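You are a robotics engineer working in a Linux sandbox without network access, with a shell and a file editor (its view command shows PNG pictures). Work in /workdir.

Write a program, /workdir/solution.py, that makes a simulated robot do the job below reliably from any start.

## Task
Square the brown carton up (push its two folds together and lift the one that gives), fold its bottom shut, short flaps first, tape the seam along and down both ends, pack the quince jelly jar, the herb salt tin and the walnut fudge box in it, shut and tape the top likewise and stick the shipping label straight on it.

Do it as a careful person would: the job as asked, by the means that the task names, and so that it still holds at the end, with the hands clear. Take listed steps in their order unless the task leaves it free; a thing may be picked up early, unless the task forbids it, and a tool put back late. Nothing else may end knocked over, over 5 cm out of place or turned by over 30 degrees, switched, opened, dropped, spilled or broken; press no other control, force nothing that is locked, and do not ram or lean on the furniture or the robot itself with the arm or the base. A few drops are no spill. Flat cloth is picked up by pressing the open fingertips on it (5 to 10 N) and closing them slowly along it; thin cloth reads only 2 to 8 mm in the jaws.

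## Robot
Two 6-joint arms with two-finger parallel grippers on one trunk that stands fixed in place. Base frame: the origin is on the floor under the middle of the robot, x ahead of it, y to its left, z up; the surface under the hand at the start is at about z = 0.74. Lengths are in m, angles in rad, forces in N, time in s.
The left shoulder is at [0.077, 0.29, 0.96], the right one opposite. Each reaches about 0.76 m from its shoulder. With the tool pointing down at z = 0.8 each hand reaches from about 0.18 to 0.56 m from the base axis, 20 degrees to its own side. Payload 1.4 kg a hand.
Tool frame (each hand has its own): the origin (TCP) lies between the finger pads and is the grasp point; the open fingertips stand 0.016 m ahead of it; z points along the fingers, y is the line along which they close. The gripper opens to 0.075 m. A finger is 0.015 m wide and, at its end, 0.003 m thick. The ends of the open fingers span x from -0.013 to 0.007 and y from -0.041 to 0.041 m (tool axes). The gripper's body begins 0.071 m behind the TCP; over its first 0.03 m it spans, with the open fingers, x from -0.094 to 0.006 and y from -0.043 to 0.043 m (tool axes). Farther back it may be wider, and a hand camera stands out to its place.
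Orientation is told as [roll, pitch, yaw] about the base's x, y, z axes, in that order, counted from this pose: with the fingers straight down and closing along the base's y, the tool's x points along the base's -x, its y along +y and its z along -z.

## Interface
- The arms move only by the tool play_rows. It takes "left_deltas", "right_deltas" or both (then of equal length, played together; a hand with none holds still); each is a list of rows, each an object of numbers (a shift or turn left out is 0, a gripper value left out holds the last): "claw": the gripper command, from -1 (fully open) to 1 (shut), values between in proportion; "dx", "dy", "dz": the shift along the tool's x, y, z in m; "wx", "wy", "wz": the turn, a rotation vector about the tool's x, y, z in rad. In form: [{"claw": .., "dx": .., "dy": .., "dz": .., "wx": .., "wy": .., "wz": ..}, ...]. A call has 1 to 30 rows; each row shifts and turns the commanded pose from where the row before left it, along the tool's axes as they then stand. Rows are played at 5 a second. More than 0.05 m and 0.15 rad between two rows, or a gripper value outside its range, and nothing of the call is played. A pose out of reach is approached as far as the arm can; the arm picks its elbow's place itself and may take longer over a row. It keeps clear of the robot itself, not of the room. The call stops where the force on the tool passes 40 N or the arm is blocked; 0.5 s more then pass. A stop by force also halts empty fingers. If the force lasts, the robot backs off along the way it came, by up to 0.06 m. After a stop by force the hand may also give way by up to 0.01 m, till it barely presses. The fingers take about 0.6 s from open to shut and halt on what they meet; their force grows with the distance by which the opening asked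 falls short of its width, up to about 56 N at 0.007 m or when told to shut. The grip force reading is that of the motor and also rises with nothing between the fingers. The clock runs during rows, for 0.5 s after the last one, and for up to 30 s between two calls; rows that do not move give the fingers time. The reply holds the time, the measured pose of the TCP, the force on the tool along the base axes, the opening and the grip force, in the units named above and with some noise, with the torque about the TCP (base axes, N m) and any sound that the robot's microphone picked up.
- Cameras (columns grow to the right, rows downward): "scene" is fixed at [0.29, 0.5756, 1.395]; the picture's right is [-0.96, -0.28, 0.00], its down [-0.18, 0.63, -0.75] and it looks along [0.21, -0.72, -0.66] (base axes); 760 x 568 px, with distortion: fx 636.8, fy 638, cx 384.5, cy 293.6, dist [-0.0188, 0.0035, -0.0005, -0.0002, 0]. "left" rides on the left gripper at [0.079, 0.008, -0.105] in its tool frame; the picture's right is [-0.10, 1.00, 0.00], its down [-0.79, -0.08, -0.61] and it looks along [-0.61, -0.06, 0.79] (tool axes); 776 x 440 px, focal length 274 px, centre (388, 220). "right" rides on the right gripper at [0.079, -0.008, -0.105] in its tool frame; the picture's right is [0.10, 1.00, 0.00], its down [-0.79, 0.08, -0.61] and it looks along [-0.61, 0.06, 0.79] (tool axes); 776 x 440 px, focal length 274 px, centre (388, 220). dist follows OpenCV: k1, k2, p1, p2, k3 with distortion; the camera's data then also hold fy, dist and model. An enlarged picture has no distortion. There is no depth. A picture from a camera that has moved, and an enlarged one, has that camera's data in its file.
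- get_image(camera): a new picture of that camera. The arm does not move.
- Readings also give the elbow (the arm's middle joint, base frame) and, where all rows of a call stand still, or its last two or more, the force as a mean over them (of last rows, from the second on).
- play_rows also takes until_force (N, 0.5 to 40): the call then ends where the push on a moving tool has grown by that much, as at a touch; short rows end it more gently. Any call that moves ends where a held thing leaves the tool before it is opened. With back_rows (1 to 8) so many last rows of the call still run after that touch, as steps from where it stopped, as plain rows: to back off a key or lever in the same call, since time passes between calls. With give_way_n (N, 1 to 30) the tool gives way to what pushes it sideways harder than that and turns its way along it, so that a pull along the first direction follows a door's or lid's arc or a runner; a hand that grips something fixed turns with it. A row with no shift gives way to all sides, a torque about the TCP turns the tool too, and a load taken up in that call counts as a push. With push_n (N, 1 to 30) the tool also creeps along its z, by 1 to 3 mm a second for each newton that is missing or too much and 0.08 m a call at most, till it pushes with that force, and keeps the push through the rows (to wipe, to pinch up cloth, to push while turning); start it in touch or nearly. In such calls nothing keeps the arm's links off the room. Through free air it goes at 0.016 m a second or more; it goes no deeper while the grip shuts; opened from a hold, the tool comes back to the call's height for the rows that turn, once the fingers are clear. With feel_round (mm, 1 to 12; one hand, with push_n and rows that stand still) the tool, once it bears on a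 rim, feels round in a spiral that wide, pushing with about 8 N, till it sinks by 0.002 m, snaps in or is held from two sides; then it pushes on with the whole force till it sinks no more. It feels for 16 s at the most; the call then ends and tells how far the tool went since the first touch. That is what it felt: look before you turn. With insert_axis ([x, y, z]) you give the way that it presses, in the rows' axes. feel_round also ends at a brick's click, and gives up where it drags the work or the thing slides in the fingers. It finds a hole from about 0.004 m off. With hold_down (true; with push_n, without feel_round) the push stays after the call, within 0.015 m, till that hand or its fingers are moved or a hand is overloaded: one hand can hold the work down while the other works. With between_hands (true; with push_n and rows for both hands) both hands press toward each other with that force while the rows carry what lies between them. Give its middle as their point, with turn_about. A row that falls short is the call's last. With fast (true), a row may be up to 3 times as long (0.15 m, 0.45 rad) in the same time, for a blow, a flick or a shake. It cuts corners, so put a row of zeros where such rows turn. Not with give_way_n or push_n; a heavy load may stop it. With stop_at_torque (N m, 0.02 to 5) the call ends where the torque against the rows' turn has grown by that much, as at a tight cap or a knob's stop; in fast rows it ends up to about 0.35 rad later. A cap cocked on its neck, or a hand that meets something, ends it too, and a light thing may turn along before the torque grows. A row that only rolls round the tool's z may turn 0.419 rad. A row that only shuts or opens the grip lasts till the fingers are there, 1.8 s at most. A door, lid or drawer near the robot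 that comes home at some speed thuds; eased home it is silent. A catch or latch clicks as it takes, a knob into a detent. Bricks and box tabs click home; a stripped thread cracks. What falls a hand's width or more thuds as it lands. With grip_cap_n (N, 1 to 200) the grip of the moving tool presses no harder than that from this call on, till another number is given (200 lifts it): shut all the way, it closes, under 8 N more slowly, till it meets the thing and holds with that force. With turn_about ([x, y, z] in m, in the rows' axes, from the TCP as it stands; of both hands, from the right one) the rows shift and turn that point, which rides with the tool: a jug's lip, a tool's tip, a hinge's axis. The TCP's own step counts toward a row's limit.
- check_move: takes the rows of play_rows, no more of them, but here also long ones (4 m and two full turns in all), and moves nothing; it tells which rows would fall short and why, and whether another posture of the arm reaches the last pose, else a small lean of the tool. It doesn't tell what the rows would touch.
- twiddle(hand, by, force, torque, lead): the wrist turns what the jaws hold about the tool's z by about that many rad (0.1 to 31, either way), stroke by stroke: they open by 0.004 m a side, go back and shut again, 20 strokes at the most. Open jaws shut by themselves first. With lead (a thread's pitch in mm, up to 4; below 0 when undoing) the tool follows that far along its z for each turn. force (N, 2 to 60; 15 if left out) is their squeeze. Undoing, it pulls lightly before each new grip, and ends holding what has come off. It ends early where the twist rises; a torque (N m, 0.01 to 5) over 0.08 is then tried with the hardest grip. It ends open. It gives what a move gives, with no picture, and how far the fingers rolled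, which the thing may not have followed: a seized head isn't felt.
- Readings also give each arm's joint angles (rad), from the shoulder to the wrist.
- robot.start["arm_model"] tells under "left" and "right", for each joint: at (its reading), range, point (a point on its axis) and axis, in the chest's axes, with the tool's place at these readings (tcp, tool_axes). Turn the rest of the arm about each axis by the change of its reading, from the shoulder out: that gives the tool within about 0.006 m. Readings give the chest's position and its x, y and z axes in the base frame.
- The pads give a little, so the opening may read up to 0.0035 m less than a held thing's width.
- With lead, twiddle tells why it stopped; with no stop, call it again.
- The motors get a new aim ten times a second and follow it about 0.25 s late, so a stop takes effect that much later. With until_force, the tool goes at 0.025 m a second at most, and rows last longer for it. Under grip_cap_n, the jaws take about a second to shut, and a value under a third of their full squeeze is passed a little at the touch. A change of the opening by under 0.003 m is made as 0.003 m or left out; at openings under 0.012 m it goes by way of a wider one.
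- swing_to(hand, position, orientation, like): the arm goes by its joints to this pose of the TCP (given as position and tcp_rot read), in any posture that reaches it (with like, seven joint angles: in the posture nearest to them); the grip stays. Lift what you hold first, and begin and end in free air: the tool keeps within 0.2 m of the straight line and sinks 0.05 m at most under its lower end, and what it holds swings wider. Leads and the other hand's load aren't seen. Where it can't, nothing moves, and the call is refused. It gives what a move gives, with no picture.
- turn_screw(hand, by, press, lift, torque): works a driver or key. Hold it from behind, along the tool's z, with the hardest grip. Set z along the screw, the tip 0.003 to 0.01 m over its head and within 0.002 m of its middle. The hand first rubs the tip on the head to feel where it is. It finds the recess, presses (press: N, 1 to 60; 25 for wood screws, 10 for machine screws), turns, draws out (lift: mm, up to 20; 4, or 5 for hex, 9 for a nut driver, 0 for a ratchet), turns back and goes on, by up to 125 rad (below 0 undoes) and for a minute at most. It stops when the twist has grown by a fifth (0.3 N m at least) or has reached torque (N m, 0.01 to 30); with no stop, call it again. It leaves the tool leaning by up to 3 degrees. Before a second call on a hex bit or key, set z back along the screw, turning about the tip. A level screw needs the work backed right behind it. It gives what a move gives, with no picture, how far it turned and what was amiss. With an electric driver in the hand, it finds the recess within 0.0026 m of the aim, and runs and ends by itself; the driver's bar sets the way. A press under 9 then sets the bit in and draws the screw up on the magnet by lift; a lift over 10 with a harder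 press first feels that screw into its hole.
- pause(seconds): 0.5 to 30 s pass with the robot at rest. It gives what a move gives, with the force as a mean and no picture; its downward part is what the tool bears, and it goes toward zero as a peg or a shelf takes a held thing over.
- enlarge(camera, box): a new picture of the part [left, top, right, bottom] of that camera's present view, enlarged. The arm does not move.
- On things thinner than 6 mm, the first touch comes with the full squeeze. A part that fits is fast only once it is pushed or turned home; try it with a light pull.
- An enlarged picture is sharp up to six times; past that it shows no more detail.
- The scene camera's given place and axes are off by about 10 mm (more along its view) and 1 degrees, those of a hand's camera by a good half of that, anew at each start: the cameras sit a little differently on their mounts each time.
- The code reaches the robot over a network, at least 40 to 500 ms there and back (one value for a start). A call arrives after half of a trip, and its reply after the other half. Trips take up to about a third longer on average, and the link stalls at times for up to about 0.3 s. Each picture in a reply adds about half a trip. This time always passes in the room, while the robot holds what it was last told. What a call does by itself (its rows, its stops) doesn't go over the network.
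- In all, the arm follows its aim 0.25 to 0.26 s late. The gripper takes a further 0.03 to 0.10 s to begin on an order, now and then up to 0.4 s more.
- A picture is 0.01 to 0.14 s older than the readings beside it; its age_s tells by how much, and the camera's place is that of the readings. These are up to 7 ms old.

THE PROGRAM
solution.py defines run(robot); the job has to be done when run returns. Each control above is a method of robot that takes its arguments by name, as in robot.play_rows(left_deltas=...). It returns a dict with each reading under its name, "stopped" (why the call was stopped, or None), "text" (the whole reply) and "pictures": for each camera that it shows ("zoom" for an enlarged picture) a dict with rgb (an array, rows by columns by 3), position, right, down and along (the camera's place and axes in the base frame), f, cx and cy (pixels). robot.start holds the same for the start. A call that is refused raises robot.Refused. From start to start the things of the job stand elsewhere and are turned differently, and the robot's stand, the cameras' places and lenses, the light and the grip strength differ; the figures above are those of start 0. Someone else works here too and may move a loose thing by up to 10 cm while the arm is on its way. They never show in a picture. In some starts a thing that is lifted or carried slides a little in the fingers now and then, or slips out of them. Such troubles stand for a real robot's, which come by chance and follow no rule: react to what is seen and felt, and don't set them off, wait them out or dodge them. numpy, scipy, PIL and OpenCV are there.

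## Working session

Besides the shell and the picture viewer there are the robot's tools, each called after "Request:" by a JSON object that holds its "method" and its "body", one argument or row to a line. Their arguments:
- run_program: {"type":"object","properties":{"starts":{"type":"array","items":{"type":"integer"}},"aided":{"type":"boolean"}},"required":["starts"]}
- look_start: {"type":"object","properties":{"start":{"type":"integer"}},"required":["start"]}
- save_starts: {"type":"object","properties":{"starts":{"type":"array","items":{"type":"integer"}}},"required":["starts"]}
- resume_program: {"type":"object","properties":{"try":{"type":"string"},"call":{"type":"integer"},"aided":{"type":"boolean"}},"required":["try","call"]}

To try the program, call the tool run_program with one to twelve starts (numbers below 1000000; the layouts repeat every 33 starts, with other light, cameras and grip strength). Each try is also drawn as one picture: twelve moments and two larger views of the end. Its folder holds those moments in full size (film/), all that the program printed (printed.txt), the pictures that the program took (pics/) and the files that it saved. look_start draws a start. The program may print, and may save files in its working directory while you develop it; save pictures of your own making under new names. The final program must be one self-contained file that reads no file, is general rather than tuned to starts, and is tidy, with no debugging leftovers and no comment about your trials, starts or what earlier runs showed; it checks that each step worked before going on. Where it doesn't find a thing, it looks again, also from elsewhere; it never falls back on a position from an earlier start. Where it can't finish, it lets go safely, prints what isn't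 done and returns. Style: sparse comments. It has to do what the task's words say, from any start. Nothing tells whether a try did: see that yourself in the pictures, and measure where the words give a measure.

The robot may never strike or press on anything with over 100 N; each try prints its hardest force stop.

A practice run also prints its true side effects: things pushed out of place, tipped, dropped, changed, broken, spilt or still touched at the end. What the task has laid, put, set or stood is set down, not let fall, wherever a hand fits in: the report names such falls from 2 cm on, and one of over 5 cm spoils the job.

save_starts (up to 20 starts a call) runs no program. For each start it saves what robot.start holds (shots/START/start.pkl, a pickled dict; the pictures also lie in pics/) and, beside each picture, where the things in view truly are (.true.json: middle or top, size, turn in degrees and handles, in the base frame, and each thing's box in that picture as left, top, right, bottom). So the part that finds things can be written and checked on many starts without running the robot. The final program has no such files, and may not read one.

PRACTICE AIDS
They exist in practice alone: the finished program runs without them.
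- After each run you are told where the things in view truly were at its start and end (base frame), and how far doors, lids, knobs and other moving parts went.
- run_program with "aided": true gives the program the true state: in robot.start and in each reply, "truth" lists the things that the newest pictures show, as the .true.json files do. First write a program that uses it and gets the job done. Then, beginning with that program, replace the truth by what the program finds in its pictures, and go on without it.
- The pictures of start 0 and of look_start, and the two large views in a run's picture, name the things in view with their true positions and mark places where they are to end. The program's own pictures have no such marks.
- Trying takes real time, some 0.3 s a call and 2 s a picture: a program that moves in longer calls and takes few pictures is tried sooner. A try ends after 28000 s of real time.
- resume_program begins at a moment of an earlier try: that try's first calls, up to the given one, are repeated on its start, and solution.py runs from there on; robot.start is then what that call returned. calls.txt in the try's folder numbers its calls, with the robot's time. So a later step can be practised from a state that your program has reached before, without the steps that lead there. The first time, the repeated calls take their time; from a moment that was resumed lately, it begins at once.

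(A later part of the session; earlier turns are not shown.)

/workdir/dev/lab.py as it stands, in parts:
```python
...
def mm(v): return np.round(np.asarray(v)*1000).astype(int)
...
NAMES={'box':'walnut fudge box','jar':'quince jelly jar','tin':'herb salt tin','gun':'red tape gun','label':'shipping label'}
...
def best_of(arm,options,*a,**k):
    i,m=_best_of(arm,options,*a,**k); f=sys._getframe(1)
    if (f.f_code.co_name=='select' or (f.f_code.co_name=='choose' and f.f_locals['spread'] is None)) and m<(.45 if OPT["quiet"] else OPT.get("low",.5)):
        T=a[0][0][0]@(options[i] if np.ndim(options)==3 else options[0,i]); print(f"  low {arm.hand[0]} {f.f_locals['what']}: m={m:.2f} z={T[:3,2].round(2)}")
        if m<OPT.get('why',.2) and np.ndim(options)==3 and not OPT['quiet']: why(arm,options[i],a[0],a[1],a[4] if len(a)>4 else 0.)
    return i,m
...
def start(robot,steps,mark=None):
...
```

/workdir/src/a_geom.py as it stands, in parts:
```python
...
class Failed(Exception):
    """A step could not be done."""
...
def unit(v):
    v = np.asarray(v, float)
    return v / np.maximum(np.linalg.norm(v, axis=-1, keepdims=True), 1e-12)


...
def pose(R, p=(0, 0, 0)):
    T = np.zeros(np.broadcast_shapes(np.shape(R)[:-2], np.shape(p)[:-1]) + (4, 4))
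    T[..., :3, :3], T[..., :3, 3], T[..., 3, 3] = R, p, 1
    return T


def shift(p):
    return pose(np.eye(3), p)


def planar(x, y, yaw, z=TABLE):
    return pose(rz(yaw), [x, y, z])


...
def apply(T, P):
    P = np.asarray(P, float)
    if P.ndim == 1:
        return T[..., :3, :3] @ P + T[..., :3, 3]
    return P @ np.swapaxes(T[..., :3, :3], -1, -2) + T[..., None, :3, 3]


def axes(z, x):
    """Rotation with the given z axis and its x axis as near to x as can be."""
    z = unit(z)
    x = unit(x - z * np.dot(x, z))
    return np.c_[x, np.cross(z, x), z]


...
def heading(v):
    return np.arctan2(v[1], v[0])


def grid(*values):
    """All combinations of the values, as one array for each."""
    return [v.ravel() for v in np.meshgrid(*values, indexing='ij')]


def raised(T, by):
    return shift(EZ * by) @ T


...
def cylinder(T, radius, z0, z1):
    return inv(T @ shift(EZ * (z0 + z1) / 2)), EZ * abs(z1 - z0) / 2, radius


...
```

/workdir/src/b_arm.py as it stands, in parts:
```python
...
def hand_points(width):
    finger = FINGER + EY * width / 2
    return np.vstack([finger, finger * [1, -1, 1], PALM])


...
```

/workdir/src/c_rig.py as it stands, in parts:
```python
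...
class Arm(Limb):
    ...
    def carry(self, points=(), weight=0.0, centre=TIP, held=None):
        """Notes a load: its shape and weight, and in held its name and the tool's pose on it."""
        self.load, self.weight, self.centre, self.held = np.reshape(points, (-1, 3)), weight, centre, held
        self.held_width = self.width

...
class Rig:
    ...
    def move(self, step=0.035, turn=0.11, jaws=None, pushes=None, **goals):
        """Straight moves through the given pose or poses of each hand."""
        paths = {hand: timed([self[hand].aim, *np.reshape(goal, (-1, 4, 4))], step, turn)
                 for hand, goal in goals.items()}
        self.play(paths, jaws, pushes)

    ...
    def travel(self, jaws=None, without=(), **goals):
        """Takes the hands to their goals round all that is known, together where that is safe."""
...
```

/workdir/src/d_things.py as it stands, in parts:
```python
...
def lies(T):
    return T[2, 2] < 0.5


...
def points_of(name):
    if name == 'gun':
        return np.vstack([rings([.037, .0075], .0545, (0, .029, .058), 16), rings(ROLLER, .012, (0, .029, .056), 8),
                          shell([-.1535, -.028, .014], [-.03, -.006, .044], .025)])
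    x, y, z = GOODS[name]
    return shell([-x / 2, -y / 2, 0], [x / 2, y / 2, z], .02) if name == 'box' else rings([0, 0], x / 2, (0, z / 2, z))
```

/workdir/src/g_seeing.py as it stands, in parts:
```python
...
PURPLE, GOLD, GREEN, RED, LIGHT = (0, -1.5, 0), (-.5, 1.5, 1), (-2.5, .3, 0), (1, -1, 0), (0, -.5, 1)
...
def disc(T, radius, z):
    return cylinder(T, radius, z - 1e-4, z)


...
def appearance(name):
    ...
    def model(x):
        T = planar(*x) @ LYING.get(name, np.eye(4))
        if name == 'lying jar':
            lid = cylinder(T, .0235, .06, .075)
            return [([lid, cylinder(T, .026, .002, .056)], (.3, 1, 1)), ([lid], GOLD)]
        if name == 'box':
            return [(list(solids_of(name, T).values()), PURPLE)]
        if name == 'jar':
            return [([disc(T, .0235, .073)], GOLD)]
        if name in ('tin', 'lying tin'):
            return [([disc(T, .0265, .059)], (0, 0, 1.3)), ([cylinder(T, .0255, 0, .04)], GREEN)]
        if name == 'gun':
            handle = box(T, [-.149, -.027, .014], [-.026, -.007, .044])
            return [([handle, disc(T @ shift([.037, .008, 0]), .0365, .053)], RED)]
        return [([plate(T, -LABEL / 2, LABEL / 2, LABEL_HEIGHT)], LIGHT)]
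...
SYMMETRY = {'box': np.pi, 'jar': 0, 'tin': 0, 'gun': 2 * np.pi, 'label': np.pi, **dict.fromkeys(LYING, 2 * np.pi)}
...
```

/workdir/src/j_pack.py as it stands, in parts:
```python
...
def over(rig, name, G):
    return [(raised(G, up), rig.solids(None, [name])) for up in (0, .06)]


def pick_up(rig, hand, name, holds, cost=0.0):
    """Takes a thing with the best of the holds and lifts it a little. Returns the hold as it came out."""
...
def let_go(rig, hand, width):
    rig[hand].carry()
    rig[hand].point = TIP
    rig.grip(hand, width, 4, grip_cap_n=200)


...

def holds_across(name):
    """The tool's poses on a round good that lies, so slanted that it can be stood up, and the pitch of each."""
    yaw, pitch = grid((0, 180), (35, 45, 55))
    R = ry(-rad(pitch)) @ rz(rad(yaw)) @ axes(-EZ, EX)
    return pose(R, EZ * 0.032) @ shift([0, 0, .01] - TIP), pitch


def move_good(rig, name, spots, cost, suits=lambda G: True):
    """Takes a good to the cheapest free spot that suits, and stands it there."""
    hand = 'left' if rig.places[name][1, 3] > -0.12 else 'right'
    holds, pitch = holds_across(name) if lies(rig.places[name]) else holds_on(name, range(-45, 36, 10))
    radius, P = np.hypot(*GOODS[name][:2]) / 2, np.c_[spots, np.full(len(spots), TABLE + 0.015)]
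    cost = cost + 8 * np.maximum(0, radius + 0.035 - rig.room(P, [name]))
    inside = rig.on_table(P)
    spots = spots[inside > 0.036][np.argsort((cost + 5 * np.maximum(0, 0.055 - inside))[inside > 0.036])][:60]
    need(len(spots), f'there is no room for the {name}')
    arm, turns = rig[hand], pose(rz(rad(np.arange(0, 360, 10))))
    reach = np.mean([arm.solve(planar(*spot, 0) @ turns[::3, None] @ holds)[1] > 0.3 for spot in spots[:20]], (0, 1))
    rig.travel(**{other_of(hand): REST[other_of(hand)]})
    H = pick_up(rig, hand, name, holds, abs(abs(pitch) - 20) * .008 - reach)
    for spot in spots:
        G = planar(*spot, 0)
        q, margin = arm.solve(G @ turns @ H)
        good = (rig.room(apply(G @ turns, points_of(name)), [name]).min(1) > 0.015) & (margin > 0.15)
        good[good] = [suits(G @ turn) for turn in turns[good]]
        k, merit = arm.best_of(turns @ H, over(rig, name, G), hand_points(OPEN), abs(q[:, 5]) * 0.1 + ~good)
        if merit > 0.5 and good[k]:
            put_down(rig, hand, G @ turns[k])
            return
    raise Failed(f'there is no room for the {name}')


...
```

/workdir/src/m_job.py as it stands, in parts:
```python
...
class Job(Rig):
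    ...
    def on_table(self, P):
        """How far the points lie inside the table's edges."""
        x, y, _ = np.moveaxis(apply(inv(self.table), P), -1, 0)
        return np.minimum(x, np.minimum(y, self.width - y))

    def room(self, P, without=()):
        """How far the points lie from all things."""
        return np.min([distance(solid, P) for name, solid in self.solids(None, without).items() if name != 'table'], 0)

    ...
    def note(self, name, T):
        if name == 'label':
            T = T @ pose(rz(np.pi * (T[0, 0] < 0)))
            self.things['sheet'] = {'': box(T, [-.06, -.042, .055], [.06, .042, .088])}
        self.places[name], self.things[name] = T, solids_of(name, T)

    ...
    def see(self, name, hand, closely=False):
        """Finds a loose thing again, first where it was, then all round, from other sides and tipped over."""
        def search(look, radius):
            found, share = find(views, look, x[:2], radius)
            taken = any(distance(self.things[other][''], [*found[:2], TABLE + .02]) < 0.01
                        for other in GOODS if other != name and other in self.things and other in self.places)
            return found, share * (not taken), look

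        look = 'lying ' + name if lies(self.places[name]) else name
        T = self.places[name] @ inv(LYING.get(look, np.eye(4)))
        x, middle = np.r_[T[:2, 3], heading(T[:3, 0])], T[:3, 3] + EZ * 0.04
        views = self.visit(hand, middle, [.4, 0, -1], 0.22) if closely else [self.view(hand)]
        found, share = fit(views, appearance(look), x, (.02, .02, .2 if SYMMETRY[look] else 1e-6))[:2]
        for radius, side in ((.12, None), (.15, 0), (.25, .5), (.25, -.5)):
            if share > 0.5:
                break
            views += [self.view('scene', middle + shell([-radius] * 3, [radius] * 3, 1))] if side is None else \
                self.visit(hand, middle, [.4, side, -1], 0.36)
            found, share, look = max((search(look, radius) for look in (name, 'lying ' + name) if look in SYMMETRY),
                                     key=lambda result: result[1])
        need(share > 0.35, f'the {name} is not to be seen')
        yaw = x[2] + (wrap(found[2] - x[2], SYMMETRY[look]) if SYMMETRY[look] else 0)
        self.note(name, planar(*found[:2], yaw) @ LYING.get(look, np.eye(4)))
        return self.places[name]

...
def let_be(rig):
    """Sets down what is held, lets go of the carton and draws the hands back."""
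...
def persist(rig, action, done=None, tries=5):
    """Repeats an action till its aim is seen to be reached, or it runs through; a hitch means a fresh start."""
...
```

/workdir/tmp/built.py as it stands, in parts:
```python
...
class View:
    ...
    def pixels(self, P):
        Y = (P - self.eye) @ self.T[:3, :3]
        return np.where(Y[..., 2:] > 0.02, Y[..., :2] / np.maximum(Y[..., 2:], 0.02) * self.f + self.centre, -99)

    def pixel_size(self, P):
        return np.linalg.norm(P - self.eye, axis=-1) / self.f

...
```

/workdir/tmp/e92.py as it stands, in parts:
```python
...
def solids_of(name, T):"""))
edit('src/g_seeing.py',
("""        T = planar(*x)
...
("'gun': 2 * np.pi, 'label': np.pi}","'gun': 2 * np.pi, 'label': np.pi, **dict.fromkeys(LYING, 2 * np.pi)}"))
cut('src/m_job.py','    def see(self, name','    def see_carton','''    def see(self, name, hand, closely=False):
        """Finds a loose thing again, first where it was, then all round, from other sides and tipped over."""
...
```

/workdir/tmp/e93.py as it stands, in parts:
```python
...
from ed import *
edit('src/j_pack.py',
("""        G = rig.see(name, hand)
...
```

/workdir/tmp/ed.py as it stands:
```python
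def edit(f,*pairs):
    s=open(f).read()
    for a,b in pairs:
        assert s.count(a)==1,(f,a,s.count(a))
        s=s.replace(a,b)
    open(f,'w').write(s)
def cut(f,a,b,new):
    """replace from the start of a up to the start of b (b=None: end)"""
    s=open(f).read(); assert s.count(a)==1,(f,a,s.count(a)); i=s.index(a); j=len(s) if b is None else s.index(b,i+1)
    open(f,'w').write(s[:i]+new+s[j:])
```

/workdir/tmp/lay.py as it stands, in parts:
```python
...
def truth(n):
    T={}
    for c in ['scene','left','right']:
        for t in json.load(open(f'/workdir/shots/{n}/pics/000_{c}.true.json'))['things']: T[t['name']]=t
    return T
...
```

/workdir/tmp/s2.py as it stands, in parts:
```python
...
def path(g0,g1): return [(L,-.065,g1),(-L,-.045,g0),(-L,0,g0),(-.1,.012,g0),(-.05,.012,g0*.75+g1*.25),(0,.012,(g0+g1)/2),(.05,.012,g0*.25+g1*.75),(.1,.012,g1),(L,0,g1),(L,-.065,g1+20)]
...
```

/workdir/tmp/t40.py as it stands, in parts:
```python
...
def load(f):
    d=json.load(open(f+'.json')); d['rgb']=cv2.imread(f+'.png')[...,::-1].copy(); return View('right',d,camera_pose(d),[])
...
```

View /workdir/tmp/m.png

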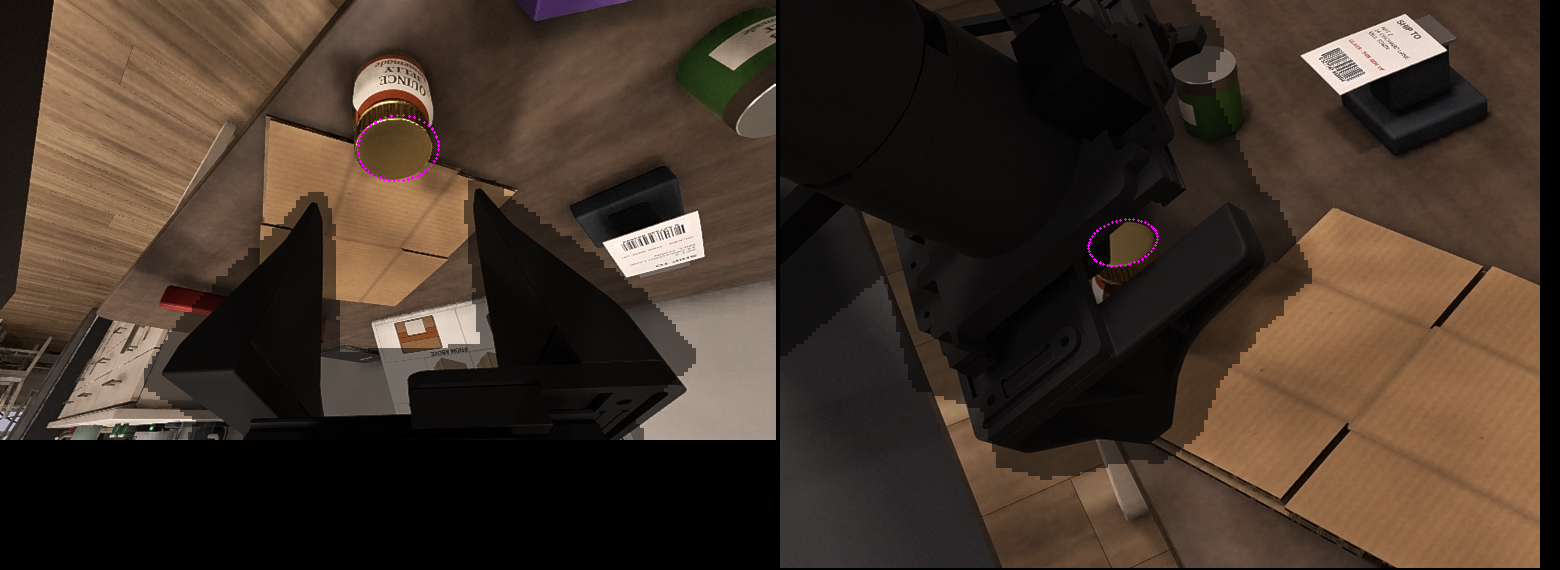

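```bash
cd /workdir; cat > tmp/t57.py <<'EOF'
import sys,os,glob,re; sys.path.insert(0,'/workdir/dev')
from lab import *
import __main__, lab
__main__.__dict__.update({k:v for k,v in lab.__dict__.items() if not k.startswith('__')})
def A(x): T=planar(*x); return [([disc(T,.0235,.073)],GOLD)]
def B(x): T=planar(*x); return [([cylinder(T,.0235,.06,.075),cylinder(T,.026,.002,.056)],(.3,1,1)),([disc(T,.0235,.073)],GOLD)]
def C(x): T=planar(*x); return [([cylinder(T,.0225,.06,.075),cylinder(T,.026,.006,.053)],(.3,1,1)),([disc(T,.0228,.074)],GOLD)]
def D(x): T=planar(*x); return [([cylinder(T,.0228,.061,.075)],GOLD),([cylinder(T,.0272,.015,.047)],LIGHT)]
def E(x): T=planar(*x); return [([disc(T,.023,.074)],GOLD),([cylinder(T,.0272,.015,.047)],LIGHT)]
R={m:[] for m in (A,B,C,D,E)}
for f in sorted(glob.glob('/workdir/runs/08[5-9]_*/see_*.pkl')+glob.glob('/workdir/runs/09*/see_*.pkl')):
    views,name,before,true=pickle.load(open(f,'rb'))
    if name!='jar' or true is None or not views or gap(before,planar(*true[:2,3],heading(before[:3,0])))[0]>.015: continue
    v=views[0]; d=unit(np.r_[true[:2,3]-v.eye[:2],0])
    for m in R:
        x,s,_=fit([v],m,np.r_[before[:2,3],0],(.02,.02,1e-6)); e=np.r_[x[:2]-true[:2,3],0]; R[m].append([e@d*1000,np.cross(d,e)[2]*1000,s])
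for m,r in R.items():
    r=np.array(r); print(m.__name__,len(r),'mean',r.mean(0).round(2),'sd',r.std(0).round(2),'max',abs(r).max(0).round(1),'low shares',np.sort(r[:,2])[:8].round(2))
EOF
python tmp/t57.py
```

```text
A 168 mean [0.81 0.25 0.87] sd [1.79 1.33 0.07] max [7.1 5.2 0.9] low shares [0.45 0.53 0.6  0.68 0.72 0.72 0.72 0.72]
B 168 mean [0.64 0.12 0.86] sd [1.89 1.31 0.07] max [6.9 5.  0.9] low shares [0.56 0.57 0.65 0.68 0.68 0.7  0.71 0.72]
C 168 mean [-0.17  0.22  0.88] sd [1.83 1.27 0.06] max [6.2 4.9 1. ] low shares [0.56 0.58 0.68 0.68 0.72 0.74 0.75 0.76]
D 168 mean [-0.66  0.13  0.63] sd [2.11 1.28 0.06] max [8.7 5.  0.8] low shares [0.46 0.47 0.47 0.51 0.51 0.52 0.52 0.53]
E 168 mean [-0.1   0.19  0.75] sd [1.72 1.27 0.05] max [6.  5.2 0.9] low shares [0.52 0.57 0.6  0.62 0.62 0.64 0.64 0.65]
```

```bash
cd /workdir; python - <<'EOF'
import sys; sys.path.insert(0,'/workdir/tmp')
from ed import *
edit('src/g_seeing.py',("""        if name == 'lying jar':
            lid = cylinder(T, .0235, .06, .075)
            return [([lid, cylinder(T, .026, .002, .056)], (.3, 1, 1)), ([lid], GOLD)]
""",""),("""        if name == 'jar':
            return [([disc(T, .0235, .073)], GOLD)]
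""","""        if name in ('jar', 'lying jar'):
            body = [cylinder(T, .0225, .06, .075), cylinder(T, .026, .006, .053)]
            return [(body, (.3, 1, 1)), ([disc(T, .0228, .074)], GOLD)]
"""))
edit('src/m_job.py',("""            found, share, look = max((search(look, radius) for look in (name, 'lying ' + name) if look in SYMMETRY),
                                     key=lambda result: result[1])
""","""            looks = [look] if side is None else [look for look in (name, 'lying ' + name) if look in SYMMETRY]
            found, share, look = max((search(look, radius) for look in looks), key=lambda result: result[1])
"""))
EOF
python tmp/t56.py runs/094_start120/see_073.pkl runs/090_start115/see_0{64,73,75}.pkl; cat > solution.py <<'EOF'
import sys; sys.path.insert(0,'/workdir/dev')
from lab import *
def lay(g,name):
    holds,pitch=holds_across(name); a=g['left']; T=g.places[name]; turns=pose(rz(rad(np.arange(0,360,15))))
    opts=(turns[:,None]@holds[pitch==45]).reshape(-1,4,4); H=pick_up(g,'left',name,opts)
    k=np.argmin([gap(H,o)[1] for o in opts]); W=turns[k//2]; R=np.random.default_rng(int(T[0,3]*1e4))
    for _ in range(300):
        G=planar(*T[:2,3]+R.normal(size=2)*.03,R.random()*6.28)@LYING['lying '+name]@inv(W)
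        if g.room(apply(G,points_of(name)),[name]).min()>.02 and g.on_table(G[:3,3])>.06 and a.best_of(H[None],over(g,name,G),hand_points(OPEN),room=.006)[1]>.5: break
    else: raise Failed('no way')
    g.travel(left=raised(G@H,.03)); g.move(left=raised(G@H,.002),step=.01); a.carry(); g.note(name,G); let_go(g,'left',OPEN); g.move(left=raised(G@H,.08)); g.note(name,planar(*G[:2,3],0)); g.travel(left=REST['left'])
def test(g):
    for name in ('jar','tin'):
        try:
            lay(g,name); g.see(name,'left',closely=True); print(name,'lies',lies(g.places[name]),mm(apply(g.places[name],EZ*GOODS[name][2]/2)),g.truth[NAMES[name]]['centre'])
            spots=np.c_[tuple(grid(np.arange(.29,.48,.02),np.arange(0,.35,.02)))]
            persist(g,lambda g: move_good(g,name,spots,np.linalg.norm(spots-[.36,.1],axis=1)),tries=3)
        except Failed as e: print('FAILED',name,e); let_be(g)
def run(robot): start(robot,[0,test])
EOF
```

```text
runs/094_start120/see_073.pkl jar ['left', 'scene'] (array([308,  97]), np.float64(-146.0))
    jar [302   6] 0.0 0.41 [np.float64(0.4), np.float64(0.0)] 0.1s
    lying jar [267 139] 314.0 0.53 [np.float64(0.42), np.float64(0.0)] 0.3s
runs/090_start115/see_064.pkl jar ['left'] (array([445,  19]), np.float64(-95.0))
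    jar [445  20] -0.0 0.86 [np.float64(0.83)] 0.1s
    lying jar [460  16] 165.0 0.65 [np.float64(0.63)] 0.2s
runs/090_start115/see_073.pkl jar ['left', 'scene'] (array([369, -45]), np.float64(-58.0))
    jar [405 128] -0.0 0.39 [np.float64(0.71), np.float64(0.42)] 0.1s
    lying jar [348 -57] 41.0 0.55 [np.float64(0.37), np.float64(0.67)] 0.3s
runs/090_start115/see_075.pkl jar ['left'] (array([369, -45]), np.float64(-58.0))
    jar [403 125] -0.0 0.61 [np.float64(0.61)] 0.1s
    lying jar [423 141] 215.0 0.54 [np.float64(0.53)] 0.2s
```

Request:
{"method": "run_program", "body": {
  "starts": [120,122,128],
  "aided": true
}}

```text
start 120: the program ran to its end; ended at 193 s after 84 calls; force stops 0; side effects: none; picture: runs/095_start120/film.png
truly, at the start (base frame, m): brown carton middle [0.419, -0.021, 0.742], turned -63.0 degrees; quince jelly jar middle [0.451, 0.168, 0.777], turned -97.0 degrees; brown carton inside top [0.377, -0.043, 0.816], turned -63.0 degrees; herb salt tin middle [0.447, 0.286, 0.77], turned -112.0 degrees; walnut fudge box middle [0.327, 0.249, 0.758], turned -121.0 degrees; shipping label middle [0.565, 0.207, 0.815], turned -87.0 degrees; brown carton left bottom flap middle [0.328, -0.032, 0.748], turned to 0.0 degrees (shut 90.0, open 0.0); brown carton front bottom flap middle [0.339, -0.063, 0.742], turned to 0.0 degrees (shut 90.0, open 0.0); brown carton left wall middle [0.404, 0.008, 0.748], turned to 2.0 degrees (shut 90.0, open 0.0); brown carton back bottom flap middle [0.406, -0.191, 0.751], turned to 0.0 degrees (shut 90.0, open 0.0); brown carton left top flap middle [0.481, 0.047, 0.748], turned to 0.0 degrees (shut 90.0, open 0.0); label stand middle [0.594, 0.208, 0.777], turned -87.0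 degrees; brown carton front top flap middle [0.499, 0.02, 0.742], turned to 0.0 degrees (shut 90.0, open 0.0); brown carton back wall middle [0.486, -0.15, 0.751], turned to 178.0 degrees (shut 90.0, open 0.0); brown carton right bottom flap middle [0.424, -0.219, 0.744], turned to -0.0 degrees (shut 90.0, open 0.0); brown carton right wall middle [0.501, -0.179, 0.744], turned to 2.0 degrees (shut 90.0, open 0.0)
truly, at the end (base frame, m): quince jelly jar middle [0.45, 0.163, 0.777], turned -99.0 degrees; brown carton inside top [0.377, -0.043, 0.816], turned -63.0 degrees; herb salt tin middle [0.447, 0.285, 0.77], turned -112.0 degrees; walnut fudge box middle [0.327, 0.249, 0.758], turned -121.0 degrees; shipping label middle [0.565, 0.207, 0.815], turned -87.0 degrees; brown carton back bottom flap middle [0.406, -0.191, 0.751], turned to 0.0 degrees (shut 90.0, open 0.0); brown carton right bottom flap middle [0.424, -0.219, 0.744], turned to -0.0 degrees (shut 90.0, open 0.0); red tape gun middle [0.456, -0.345, 0.769], turned 10.0 degrees; brown carton front bottom flap middle [0.339, -0.063, 0.742], turned to 0.0 degrees (shut 90.0, open 0.0); brown carton left bottom flap middle [0.328, -0.032, 0.748], turned to 0.0 degrees (shut 90.0, open 0.0); brown carton back wall middle [0.486, -0.15, 0.751], turned to 178.0 degrees (shut 90.0, open 0.0); brown carton right wall middle [0.501, -0.179, 0.744], turned to 2.0 degrees (shut 90.0, open 0.0)
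truly, parts that move: brown carton left bottom flap turns from 90 (shut) to 0 (open) degrees: 0 at the start, 0 to 0 on the way, 0 at the end; brown carton front bottom flap turns from 90 (shut) to 0 (open) degrees: 0 at the start, 0 to 0 on the way, 0 at the end; brown carton left wall turns from 90 (shut) to 0 (open) degrees: 2 at the start, 2 to 2 on the way, 2 at the end; brown carton back bottom flap turns from 90 (shut) to 0 (open) degrees: 0 at the start, 0 to 0 on the way, 0 at the end; brown carton left top flap turns from 90 (shut) to 0 (open) degrees: 0 at the start, 0 to 0 on the way, 0 at the end; brown carton front top flap turns from 90 (shut) to 0 (open) degrees: 0 at the start, 0 to 0 on the way, 0 at the end; brown carton back wall turns from 90 (shut) to 0 (open) degrees: 178 at the start, 178 to 178 on the way, 178 at the end; brown carton right bottom flap turns from 90 (shut) to 0 (open) degrees: -0 at the start, -0 to -0 on the way, -0 at the end

start 122: the program ran to its end; ended at 158 s after 77 calls; force stops 0; side effects: none; picture: runs/095_start122/film.png
truly, at the start (base frame, m): brown carton middle [0.543, -0.111, 0.742], turned -108.0 degrees; quince jelly jar middle [0.519, 0.063, 0.777], turned -106.0 degrees; brown carton inside top [0.498, -0.096, 0.816], turned -108.0 degrees; herb salt tin middle [0.54, 0.164, 0.77], turned -62.0 degrees; walnut fudge box middle [0.432, 0.134, 0.758], turned -95.0 degrees; shipping label middle [0.681, 0.127, 0.815], turned -122.0 degrees; brown carton back bottom flap middle [0.413, -0.22, 0.751], turned to 0.0 degrees (shut 90.0, open 0.0); brown carton right bottom flap middle [0.406, -0.253, 0.744], turned to -0.0 degrees (shut 90.0, open 0.0); brown carton front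 bottom flap middle [0.458, -0.083, 0.742], turned to 0.0 degrees (shut 90.0, open 0.0); brown carton left bottom flap middle [0.471, -0.053, 0.748], turned to 0.0 degrees (shut 90.0, open 0.0); brown carton back wall middle [0.498, -0.248, 0.751], turned to 178.0 degrees (shut 90.0, open 0.0); brown carton left wall middle [0.553, -0.08, 0.748], turned to 2.0 degrees (shut 90.0, open 0.0); brown carton back top flap middle [0.584, -0.276, 0.751], turned to 0.0 degrees (shut 90.0, open 0.0); brown carton front top flap middle [0.629, -0.139, 0.742], turned to 0.0 degrees (shut 90.0, open 0.0); brown carton left top flap middle [0.635, -0.106, 0.748], turned to 0.0 degrees (shut 90.0, open 0.0)
truly, at the end (base frame, m): brown carton middle [0.543, -0.111, 0.742], turned -108.0 degrees; quince jelly jar middle [0.519, 0.053, 0.777], turned -107.0 degrees; brown carton inside top [0.498, -0.096, 0.816], turned -108.0 degrees; herb salt tin middle [0.538, 0.165, 0.77], turned -61.0 degrees; walnut fudge box middle [0.432, 0.134, 0.758], turned -95.0 degrees; shipping label middle [0.681, 0.127, 0.815], turned -122.0 degrees; brown carton back bottom flap middle [0.413, -0.22, 0.751], turned to 0.0 degrees (shut 90.0, open 0.0); brown carton right bottom flap middle [0.406, -0.253, 0.744], turned to -0.0 degrees (shut 90.0, open 0.0); brown carton back wall middle [0.498, -0.248, 0.751], turned to 178.0 degrees (shut 90.0, open 0.0); brown carton front bottom flap middle [0.458, -0.083, 0.742], turned to 0.0 degrees (shut 90.0, open 0.0)
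truly, parts that move: brown carton back bottom flap turns from 90 (shut) to 0 (open) degrees: 0 at the start, 0 to 0 on the way, 0 at the end; brown carton right bottom flap turns from 90 (shut) to 0 (open) degrees: -0 at the start, -0 to -0 on the way, -0 at the end; brown carton front bottom flap turns from 90 (shut) to 0 (open) degrees: 0 at the start, 0 to 0 on the way, 0 at the end; brown carton left bottom flap turns from 90 (shut) to 0 (open) degrees: 0 at the start, 0 to 0 on the way, 0 at the end; brown carton back wall turns from 90 (shut) to 0 (open) degrees: 178 at the start, 178 to 178 on the way, 178 at the end; brown carton left wall turns from 90 (shut) to 0 (open) degrees: 2 at the start, 2 to 2 on the way, 2 at the end; brown carton back top flap turns from 90 (shut) to 0 (open) degrees: 0 at the start, 0 to 0 on the way, 0 at the end; brown carton front top flap turns from 90 (shut) to 0 (open) degrees: 0 at the start, 0 to 0 on the way, 0 at the end

start 128: the program ran to its end; ended at 186 s after 79 calls; force stops 0; side effects: none; picture: runs/095_start128/film.png
truly, at the start (base frame, m): brown carton middle [0.485, -0.181, 0.742], turned -96.0 degrees; quince jelly jar middle [0.428, 0.045, 0.777], turned -84.0 degrees; brown carton inside top [0.438, -0.177, 0.816], turned -96.0 degrees; herb salt tin middle [0.423, 0.16, 0.77], turned -108.0 degrees; walnut fudge box middle [0.318, 0.101, 0.758], turned -73.0 degrees; shipping label middle [0.546, 0.116, 0.815], turned -88.0 degrees; brown carton front bottom flap middle [0.395, -0.172, 0.742], turned to 0.0 degrees (shut 90.0, open 0.0); brown carton left bottom flap middle [0.402, -0.14, 0.748], turned to 0.0 degrees (shut 90.0, open 0.0); brown carton back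 bottom flap middle [0.38, -0.316, 0.751], turned to 0.0 degrees (shut 90.0, open 0.0); brown carton left wall middle [0.488, -0.149, 0.748], turned to 2.0 degrees (shut 90.0, open 0.0); brown carton back wall middle [0.47, -0.325, 0.751], turned to 178.0 degrees (shut 90.0, open 0.0); brown carton left top flap middle [0.574, -0.158, 0.748], turned to 0.0 degrees (shut 90.0, open 0.0); brown carton front top flap middle [0.574, -0.19, 0.742], turned to 0.0 degrees (shut 90.0, open 0.0); brown carton back top flap middle [0.56, -0.335, 0.751], turned to 0.0 degrees (shut 90.0, open 0.0)
truly, at the end (base frame, m): brown carton middle [0.485, -0.181, 0.742], turned -96.0 degrees; quince jelly jar middle [0.426, 0.047, 0.777], turned -84.0 degrees; brown carton inside top [0.438, -0.177, 0.816], turned -96.0 degrees; herb salt tin middle [0.419, 0.156, 0.77], turned -111.0 degrees; walnut fudge box middle [0.318, 0.101, 0.758], turned -73.0 degrees; shipping label middle [0.546, 0.116, 0.815], turned -88.0 degrees; brown carton back bottom flap middle [0.38, -0.316, 0.751], turned to 0.0 degrees (shut 90.0, open 0.0); brown carton front bottom flap middle [0.395, -0.172, 0.742], turned to 0.0 degrees (shut 90.0, open 0.0); brown carton left bottom flap middle [0.402, -0.14, 0.748], turned to 0.0 degrees (shut 90.0, open 0.0); brown carton back wall middle [0.47, -0.325, 0.751], turned to 178.0 degrees (shut 90.0, open 0.0); brown carton left wall middle [0.488, -0.149, 0.748], turned to 2.0 degrees (shut 90.0, open 0.0)
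truly, parts that move: brown carton front bottom flap turns from 90 (shut) to 0 (open) degrees: 0 at the start, 0 to 0 on the way, 0 at the end; brown carton left bottom flap turns from 90 (shut) to 0 (open) degrees: 0 at the start, 0 to 0 on the way, 0 at the end; brown carton back bottom flap turns from 90 (shut) to 0 (open) degrees: 0 at the start, 0 to 0 on the way, 0 at the end; brown carton left wall turns from 90 (shut) to 0 (open) degrees: 2 at the start, 2 to 2 on the way, 2 at the end; brown carton back wall turns from 90 (shut) to 0 (open) degrees: 178 at the start, 178 to 178 on the way, 178 at the end; brown carton left top flap turns from 90 (shut) to 0 (open) degrees: 0 at the start, 0 to 0 on the way, 0 at the end; brown carton front top flap turns from 90 (shut) to 0 (open) degrees: 0 at the start, 0 to 0 on the way, 0 at the end; brown carton back top flap turns from 90 (shut) to 0 (open) degrees: 0 at the start, 0 to 0 on the way, 0 at the end
```

```bash
cd /workdir; for d in runs/095_*; do echo == $d; cut -c1-160 $d/log.txt | tail -n +2 | grep -v '(HITCH'; done
```

```text
== runs/095_start120
  found box [2 2] jar [1 1] tin [2 0] gun [-1  1] label [ 1 -1] table [ 262 -729] 1.0 1.25 4
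MARK s0 call 45
[47 123s] pick_up jar at [446 168] moved [-3 -1] err [-1.6  0.3] -0.0 tilt 0 1
FAILED jar no way
[65 155s] put_down jar at [439 163] moved [-7 -5] err [-7.3  0.3] -0.0 tilt 0 1
[68 162s] pick_up tin at [442 287] moved [-2  1] err [-0.5  1.3] -0.0 tilt 0 1
FAILED tin no way
[83 189s] put_down tin at [437 287] moved [-5  0] err [-5.1  2.1] -0.0 tilt 0 1
== runs/095_start122
  found box [ 0 -1] jar [ 0 -1] tin [ 0 -1] gun [1 1] label [-1 -1] table [ 338 -821] 0.0 1.26 1
MARK s0 call 45
[47 110s] pick_up jar at [518  61] moved [1 0] err [ 0.4 -1.5] 0.0 tilt 0 1
  TEXT 50 stopped in row 4 (left hand): the held thing left the tool; the commanded pose is now the measured one
FAILED jar the arm was stopped (stopped in row 4 (left hand): the held thing left the tool; the commanded pose is now the measured one)
[56 125s] pick_up tin at [538 164] moved [0 1] err [-0.4  0.6] 0.0 tilt 0 1
[61 131s] pick_up tin at [539 164] moved [1 0] err [0.3 0.6] 0.0 tilt 0 1
FAILED tin no way
[76 154s] put_down tin at [537 165] moved [-1  1] err [0.8 0.6] -0.0 tilt 0 1
== runs/095_start128
  found box [2 0] jar [2 0] tin [2 1] gun [-1  1] label [ 3 -1] table [ 264 -828] 1.0 1.26 3
MARK s0 call 45
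[47 118s] pick_up jar at [429  44] moved [2 1] err [4.6 0.5] 0.0 tilt 0 1
FAILED jar no way
[62 146s] put_down jar at [423  48] moved [-6  4] err [1. 2.] 0.0 tilt 0 1
[65 153s] pick_up tin at [426 159] moved [5 0] err [7.4 0.2] 0.0 tilt 0 1
  TEXT 68 stopped in row 4 (left hand): the held thing left the tool; the commanded pose is now the measured one
FAILED tin the arm was stopped (stopped in row 4 (left hand): the held thing left the tool; the commanded pose is now the measured one)
[79 186s] let_be tin at [420 154] moved [-14  -1] err [ 4.8 -0.7] 0.0 tilt 0 1
```

```bash
cd /workdir; python - <<'EOF'
import sys; sys.path.insert(0,'/workdir/tmp')
from ed import *
edit('src/g_seeing.py',("""            body = [cylinder(T, .0225, .06, .075), cylinder(T, .026, .006, .053)]
            return [(body, (.3, 1, 1)), ([disc(T, .0228, .074)], GOLD)]
""","""            lid, body = cylinder(T, .0228, .06, .075), cylinder(T, .026, .004, .054)
            return [([lid, body], (.3, 1, 1)), ([lid if name in LYING else disc(T, .0228, .074)], GOLD)]
"""))
cut('src/j_pack.py','def holds_across','def move_good','''def holds_across():
    """The tool's poses on a round good that lies, so slanted that it can be stood up, and the pitch of each."""
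    yaw, pitch = rad([180, 180, 0, 0]), np.array([32, 40, 54, 62])
    return pose(ry(-rad(pitch)) @ rz(yaw) @ axes(-EZ, EX), EZ * 0.032) @ shift(EZ * 0.01 - TIP), pitch


''')
edit('src/j_pack.py',("holds_across(name) if","holds_across() if"))
edit('solution.py',("holds_across(name)","holds_across()"),("holds[pitch==45]","holds[1:3]"))
EOF
python tmp/t56.py runs/090_start115/see_073.pkl; python tmp/t57.py >/dev/null; python - <<'EOF'
import sys,os; os.environ['DRY']='1'; sys.path.insert(0,'/workdir/dev')
from lab import *
H,p=holds_across()
for h,q in zip(H,p): print(q,mm(apply(h,hand_points(OPEN))[:,2].min()),mm(apply(LYING['lying tin']@h,hand_points(OPEN))[:,2].min()), mm(apply(h,TIP)))
EOF
```

```text
runs/090_start115/see_073.pkl jar ['left', 'scene'] (array([369, -45]), np.float64(-58.0))
    jar [405 128] -0.0 0.39 [np.float64(0.7), np.float64(0.41)] 0.1s
    lying jar [368 -41] 30.0 0.72 [np.float64(0.67), np.float64(0.74)] 0.3s
32 21 -25 [ 5  0 24]
40 22 -10 [ 6  0 24]
54 -12 16 [ 8  0 26]
62 -26 15 [ 9  0 27]
```

```bash
cd /workdir; sed -i 's/rad(\[180, 180, 0, 0\]), np.array(\[32, 40, 54, 62\])/rad([0, 0, 180, 180]), np.array([30, 37, 53, 60])/' src/j_pack.py; python - <<'EOF'
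import sys,os; os.environ['DRY']='1'; sys.path.insert(0,'/workdir/dev')
from lab import *
H,p=holds_across()
for h,q in zip(H,p): print(q,mm(apply(h,hand_points(OPEN))[:,2].min()),mm(apply(LYING['lying tin']@h,hand_points(OPEN))[:,2].min()), mm(apply(h,TIP)))
EOF
```

```text
30 21 1 [ 5  0 23]
37 21 17 [ 6  0 24]
53 23 15 [ 8  0 26]
60 7 15 [ 9  0 27]
```

Request:
{"method": "run_program", "body": {
  "starts": [120,126],
  "aided": true
}}

```text
start 120: the program ran to its end; ended at 282 s after 109 calls; force stops 0; side effects: none; picture: runs/096_start120/film.png
truly, at the start (base frame, m): brown carton middle [0.419, -0.021, 0.742], turned -63.0 degrees; quince jelly jar middle [0.451, 0.168, 0.777], turned -97.0 degrees; brown carton inside top [0.377, -0.043, 0.816], turned -63.0 degrees; herb salt tin middle [0.447, 0.286, 0.77], turned -112.0 degrees; walnut fudge box middle [0.327, 0.249, 0.758], turned -121.0 degrees; shipping label middle [0.565, 0.207, 0.815], turned -87.0 degrees; brown carton left bottom flap middle [0.328, -0.032, 0.748], turned to 0.0 degrees (shut 90.0, open 0.0); brown carton front bottom flap middle [0.339, -0.063, 0.742], turned to 0.0 degrees (shut 90.0, open 0.0); brown carton left wall middle [0.404, 0.008, 0.748], turned to 2.0 degrees (shut 90.0, open 0.0); brown carton back bottom flap middle [0.406, -0.191, 0.751], turned to 0.0 degrees (shut 90.0, open 0.0); brown carton left top flap middle [0.481, 0.047, 0.748], turned to 0.0 degrees (shut 90.0, open 0.0); label stand middle [0.594, 0.208, 0.777], turned -87.0 degrees; brown carton front top flap middle [0.499, 0.02, 0.742], turned to 0.0 degrees (shut 90.0, open 0.0); brown carton back wall middle [0.486, -0.15, 0.751], turned to 178.0 degrees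 (shut 90.0, open 0.0); brown carton right bottom flap middle [0.424, -0.219, 0.744], turned to -0.0 degrees (shut 90.0, open 0.0); brown carton right wall middle [0.501, -0.179, 0.744], turned to 2.0 degrees (shut 90.0, open 0.0)
truly, at the end (base frame, m): brown carton middle [0.419, -0.021, 0.742], turned -63.0 degrees; quince jelly jar middle [0.314, 0.117, 0.777], turned -32.0 degrees; brown carton inside top [0.377, -0.043, 0.816], turned -63.0 degrees; herb salt tin middle [0.428, 0.306, 0.766], turned -10.0 degrees; walnut fudge box middle [0.327, 0.249, 0.758], turned -121.0 degrees; shipping label middle [0.565, 0.207, 0.815], turned -87.0 degrees; brown carton back bottom flap middle [0.406, -0.191, 0.751], turned to 0.0 degrees (shut 90.0, open 0.0); brown carton right bottom flap middle [0.424, -0.219, 0.744], turned to -0.0 degrees (shut 90.0, open 0.0); red tape gun middle [0.456, -0.345, 0.769], turned 10.0 degrees; brown carton front bottom flap middle [0.339, -0.063, 0.742], turned to 0.0 degrees (shut 90.0, open 0.0); brown carton left bottom flap middle [0.328, -0.032, 0.748], turned to 0.0 degrees (shut 90.0, open 0.0); brown carton back wall middle [0.486, -0.15, 0.751], turned to 178.0 degrees (shut 90.0, open 0.0); brown carton right wall middle [0.501, -0.179, 0.744], turned to 2.0 degrees (shut 90.0, open 0.0)
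truly, parts that move: brown carton left bottom flap turns from 90 (shut) to 0 (open) degrees: 0 at the start, 0 to 0 on the way, 0 at the end; brown carton front bottom flap turns from 90 (shut) to 0 (open) degrees: 0 at the start, 0 to 0 on the way, 0 at the end; brown carton left wall turns from 90 (shut) to 0 (open) degrees: 2 at the start, 2 to 2 on the way, 2 at the end; brown carton back bottom flap turns from 90 (shut) to 0 (open) degrees: 0 at the start, 0 to 0 on the way, 0 at the end; brown carton left top flap turns from 90 (shut) to 0 (open) degrees: 0 at the start, 0 to 0 on the way, 0 at the end; brown carton front top flap turns from 90 (shut) to 0 (open) degrees: 0 at the start, 0 to 0 on the way, 0 at the end; brown carton back wall turns from 90 (shut) to 0 (open) degrees: 178 at the start, 178 to 178 on the way, 178 at the end; brown carton right bottom flap turns from 90 (shut) to 0 (open) degrees: -0 at the start, -0 to -0 on the way, -0 at the end

start 126: the program ran to its end; ended at 266 s after 124 calls; force stops 0; side effects: none; picture: runs/096_start126/film.png
truly, at the start (base frame, m): brown carton middle [0.495, -0.017, 0.742], turned -90.0 degrees; quince jelly jar middle [0.496, 0.16, 0.777], turned -90.0 degrees; brown carton inside top [0.448, -0.017, 0.816], turned -90.0 degrees; herb salt tin middle [0.496, 0.26, 0.77], turned -90.0 degrees; walnut fudge box middle [0.399, 0.229, 0.758], turned -113.0 degrees; shipping label middle [0.609, 0.2, 0.815], turned -90.0 degrees; brown carton front bottom flap middle [0.405, -0.017, 0.742], turned to 0.0 degrees (shut 90.0, open 0.0); brown carton left bottom flap middle [0.409, 0.015, 0.748], turned to 0.0 degrees (shut 90.0, open 0.0); brown carton back bottom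 flap middle [0.405, -0.162, 0.751], turned to 0.0 degrees (shut 90.0, open 0.0); brown carton left wall middle [0.496, 0.015, 0.748], turned to 2.0 degrees (shut 90.0, open 0.0); brown carton back wall middle [0.495, -0.162, 0.751], turned to 178.0 degrees (shut 90.0, open 0.0); brown carton left top flap middle [0.582, 0.015, 0.748], turned to 0.0 degrees (shut 90.0, open 0.0); brown carton front top flap middle [0.586, -0.017, 0.742], turned to 0.0 degrees (shut 90.0, open 0.0); brown carton back top flap middle [0.586, -0.162, 0.751], turned to 0.0 degrees (shut 90.0, open 0.0)
truly, at the end (base frame, m): brown carton middle [0.495, -0.017, 0.742], turned -90.0 degrees; quince jelly jar middle [0.471, 0.162, 0.777], turned -4.0 degrees; brown carton inside top [0.448, -0.017, 0.816], turned -90.0 degrees; herb salt tin middle [0.331, 0.117, 0.77], turned -135.0 degrees; walnut fudge box middle [0.399, 0.229, 0.758], turned -113.0 degrees; shipping label middle [0.609, 0.2, 0.815], turned -90.0 degrees; brown carton left bottom flap middle [0.409, 0.015, 0.748], turned to 0.0 degrees (shut 90.0, open 0.0); brown carton front bottom flap middle [0.405, -0.017, 0.742], turned to 0.0 degrees (shut 90.0, open 0.0); brown carton left wall middle [0.496, 0.015, 0.748], turned to 2.0 degrees (shut 90.0, open 0.0); brown carton left top flap middle [0.582, 0.015, 0.748], turned to 0.0 degrees (shut 90.0, open 0.0); brown carton back bottom flap middle [0.405, -0.162, 0.751], turned to 0.0 degrees (shut 90.0, open 0.0); brown carton front top flap middle [0.586, -0.017, 0.742], turned to 0.0 degrees (shut 90.0, open 0.0); label stand middle [0.639, 0.2, 0.777], turned -90.0 degrees; brown carton back wall middle [0.495, -0.162, 0.751], turned to 178.0 degrees (shut 90.0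, open 0.0); brown carton back top flap middle [0.586, -0.162, 0.751], turned to 0.0 degrees (shut 90.0, open 0.0)
truly, parts that move: brown carton front bottom flap turns from 90 (shut) to 0 (open) degrees: 0 at the start, 0 to 0 on the way, 0 at the end; brown carton left bottom flap turns from 90 (shut) to 0 (open) degrees: 0 at the start, 0 to 0 on the way, 0 at the end; brown carton back bottom flap turns from 90 (shut) to 0 (open) degrees: 0 at the start, 0 to 0 on the way, 0 at the end; brown carton left wall turns from 90 (shut) to 0 (open) degrees: 2 at the start, 2 to 2 on the way, 2 at the end; brown carton back wall turns from 90 (shut) to 0 (open) degrees: 178 at the start, 178 to 178 on the way, 178 at the end; brown carton left top flap turns from 90 (shut) to 0 (open) degrees: 0 at the start, 0 to 0 on the way, 0 at the end; brown carton front top flap turns from 90 (shut) to 0 (open) degrees: 0 at the start, 0 to 0 on the way, 0 at the end; brown carton back top flap turns from 90 (shut) to 0 (open) degrees: 0 at the start, 0 to 0 on the way, 0 at the end
```

```bash
cd /workdir; for d in runs/096_*; do echo == $d; cut -c1-160 $d/log.txt | tail -n +2 | grep -v '(HITCH'; done
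```

```text
== runs/096_start120
  found box [3 2] jar [1 1] tin [1 0] gun [-1  1] label [ 1 -1] table [ 262 -729] 1.0 1.25 4
MARK s0 call 45
[51 135s] pick_up jar at [447 168] moved [-1 -1] err [-0.1  0.4] -0.0 tilt 0 3
[66 175s] test jar at [421 185] moved [ 2 -1] err [26.7 28.1] -0.0 tilt 90 3
jar lies True [398 155 767] [0.398, 0.158, 0.767]
[69 182s] pick_up jar at [419 188] moved [-2  3] err [24.7 31.5] 0.0 tilt 90 1
[78 202s] put_down jar at [312 117] moved [ 2 -3] err [1.5 1.7] 0.0 tilt 0 1
[80 208s] pick_up tin at [436 291] moved [-7  5] err [-6.   5.2] -0.0 tilt 0 1
FAILED tin the tin is not to be seen
== runs/096_start126
  found box [0 1] jar [0 2] tin [0 2] gun [0 2] label [-2 -1] table [ 302 -736] 1.0 1.25 4
MARK s0 call 45
[47 101s] pick_up jar at [491 158] moved [-2 -1] err [-2.6  1.1] 0.0 tilt 0 1
[62 135s] test jar at [491 194] moved [-13   9] err [20.  33.9] 0.0 tilt 90 3
jar lies True [473 161 767] [0.473, 0.163, 0.767]
[65 142s] pick_up jar at [491 195] moved [0 1] err [19.8 34.8] 0.0 tilt 90 1
[76 161s] put_down jar at [469 161] moved [-1  1] err [0.3 2. ] 0.0 tilt 0 1
[78 166s] pick_up tin at [492 261] moved [-3  2] err [-2.5  3.9] 0.0 tilt 0 1
[97 210s] test tin at [484 213] moved [ 0 -9] err [ -3.4 -29.4] 0.0 tilt 90 4
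tin lies True [489 242 766] [0.489, 0.245, 0.766]
  low l take the tin: m=0.40 z=[-0.09 -0.59 -0.8 ]
[110 237s] pick_up tin at [485 215] moved [0 2] err [ -3.  -27.2] -0.0 tilt 90 5
[124 266s] put_down tin at [329 116] moved [-1 -4] err [0.3 0.7] -0.0 tilt 0 3
```

```bash
cd /workdir; ls runs/096_*/see_*; python - <<'EOF'
import sys,os,glob,re; sys.path.insert(0,'/workdir/dev')
from lab import *
import __main__, lab
__main__.__dict__.update({k:v for k,v in lab.__dict__.items() if not k.startswith('__')})
ims=[]
for f,c in ((sorted(glob.glob('runs/096_start120/see_*'))[-1],[.424,.304,.766]),('runs/096_start126/see_097.pkl',[.489,.245,.766]),('runs/096_start126/see_110.pkl',[.489,.245,.766])):
    views,name,before,true=pickle.load(open(f,'rb'))
    for v in (views+views)[:5]:
        p=v.pixels(np.array(c)); r=.06/v.pixel_size(np.array(c)); im=np.ascontiguousarray(v.rgb[...,::-1]).copy(); im[~v.free]//=2
        ims.append(cv2.warpAffine(im,np.array([[120/r,0,120-p[0]*120/r],[0,120/r,120-p[1]*120/r]]),(240,240)))
cv2.imwrite('tmp/m.png',np.vstack([np.hstack(ims[i:i+5]) for i in (0,5,10)]))
EOF
```

```text
runs/096_start120/see_051.pkl
runs/096_start120/see_066.pkl
runs/096_start120/see_069.pkl
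runs/096_start120/see_078.pkl
runs/096_start120/see_080.pkl
runs/096_start120/see_101.pkl
runs/096_start126/see_047.pkl
runs/096_start126/see_062.pkl
runs/096_start126/see_065.pkl
runs/096_start126/see_076.pkl
runs/096_start126/see_078.pkl
runs/096_start126/see_097.pkl
runs/096_start126/see_110.pkl
runs/096_start126/see_124.pkl
```

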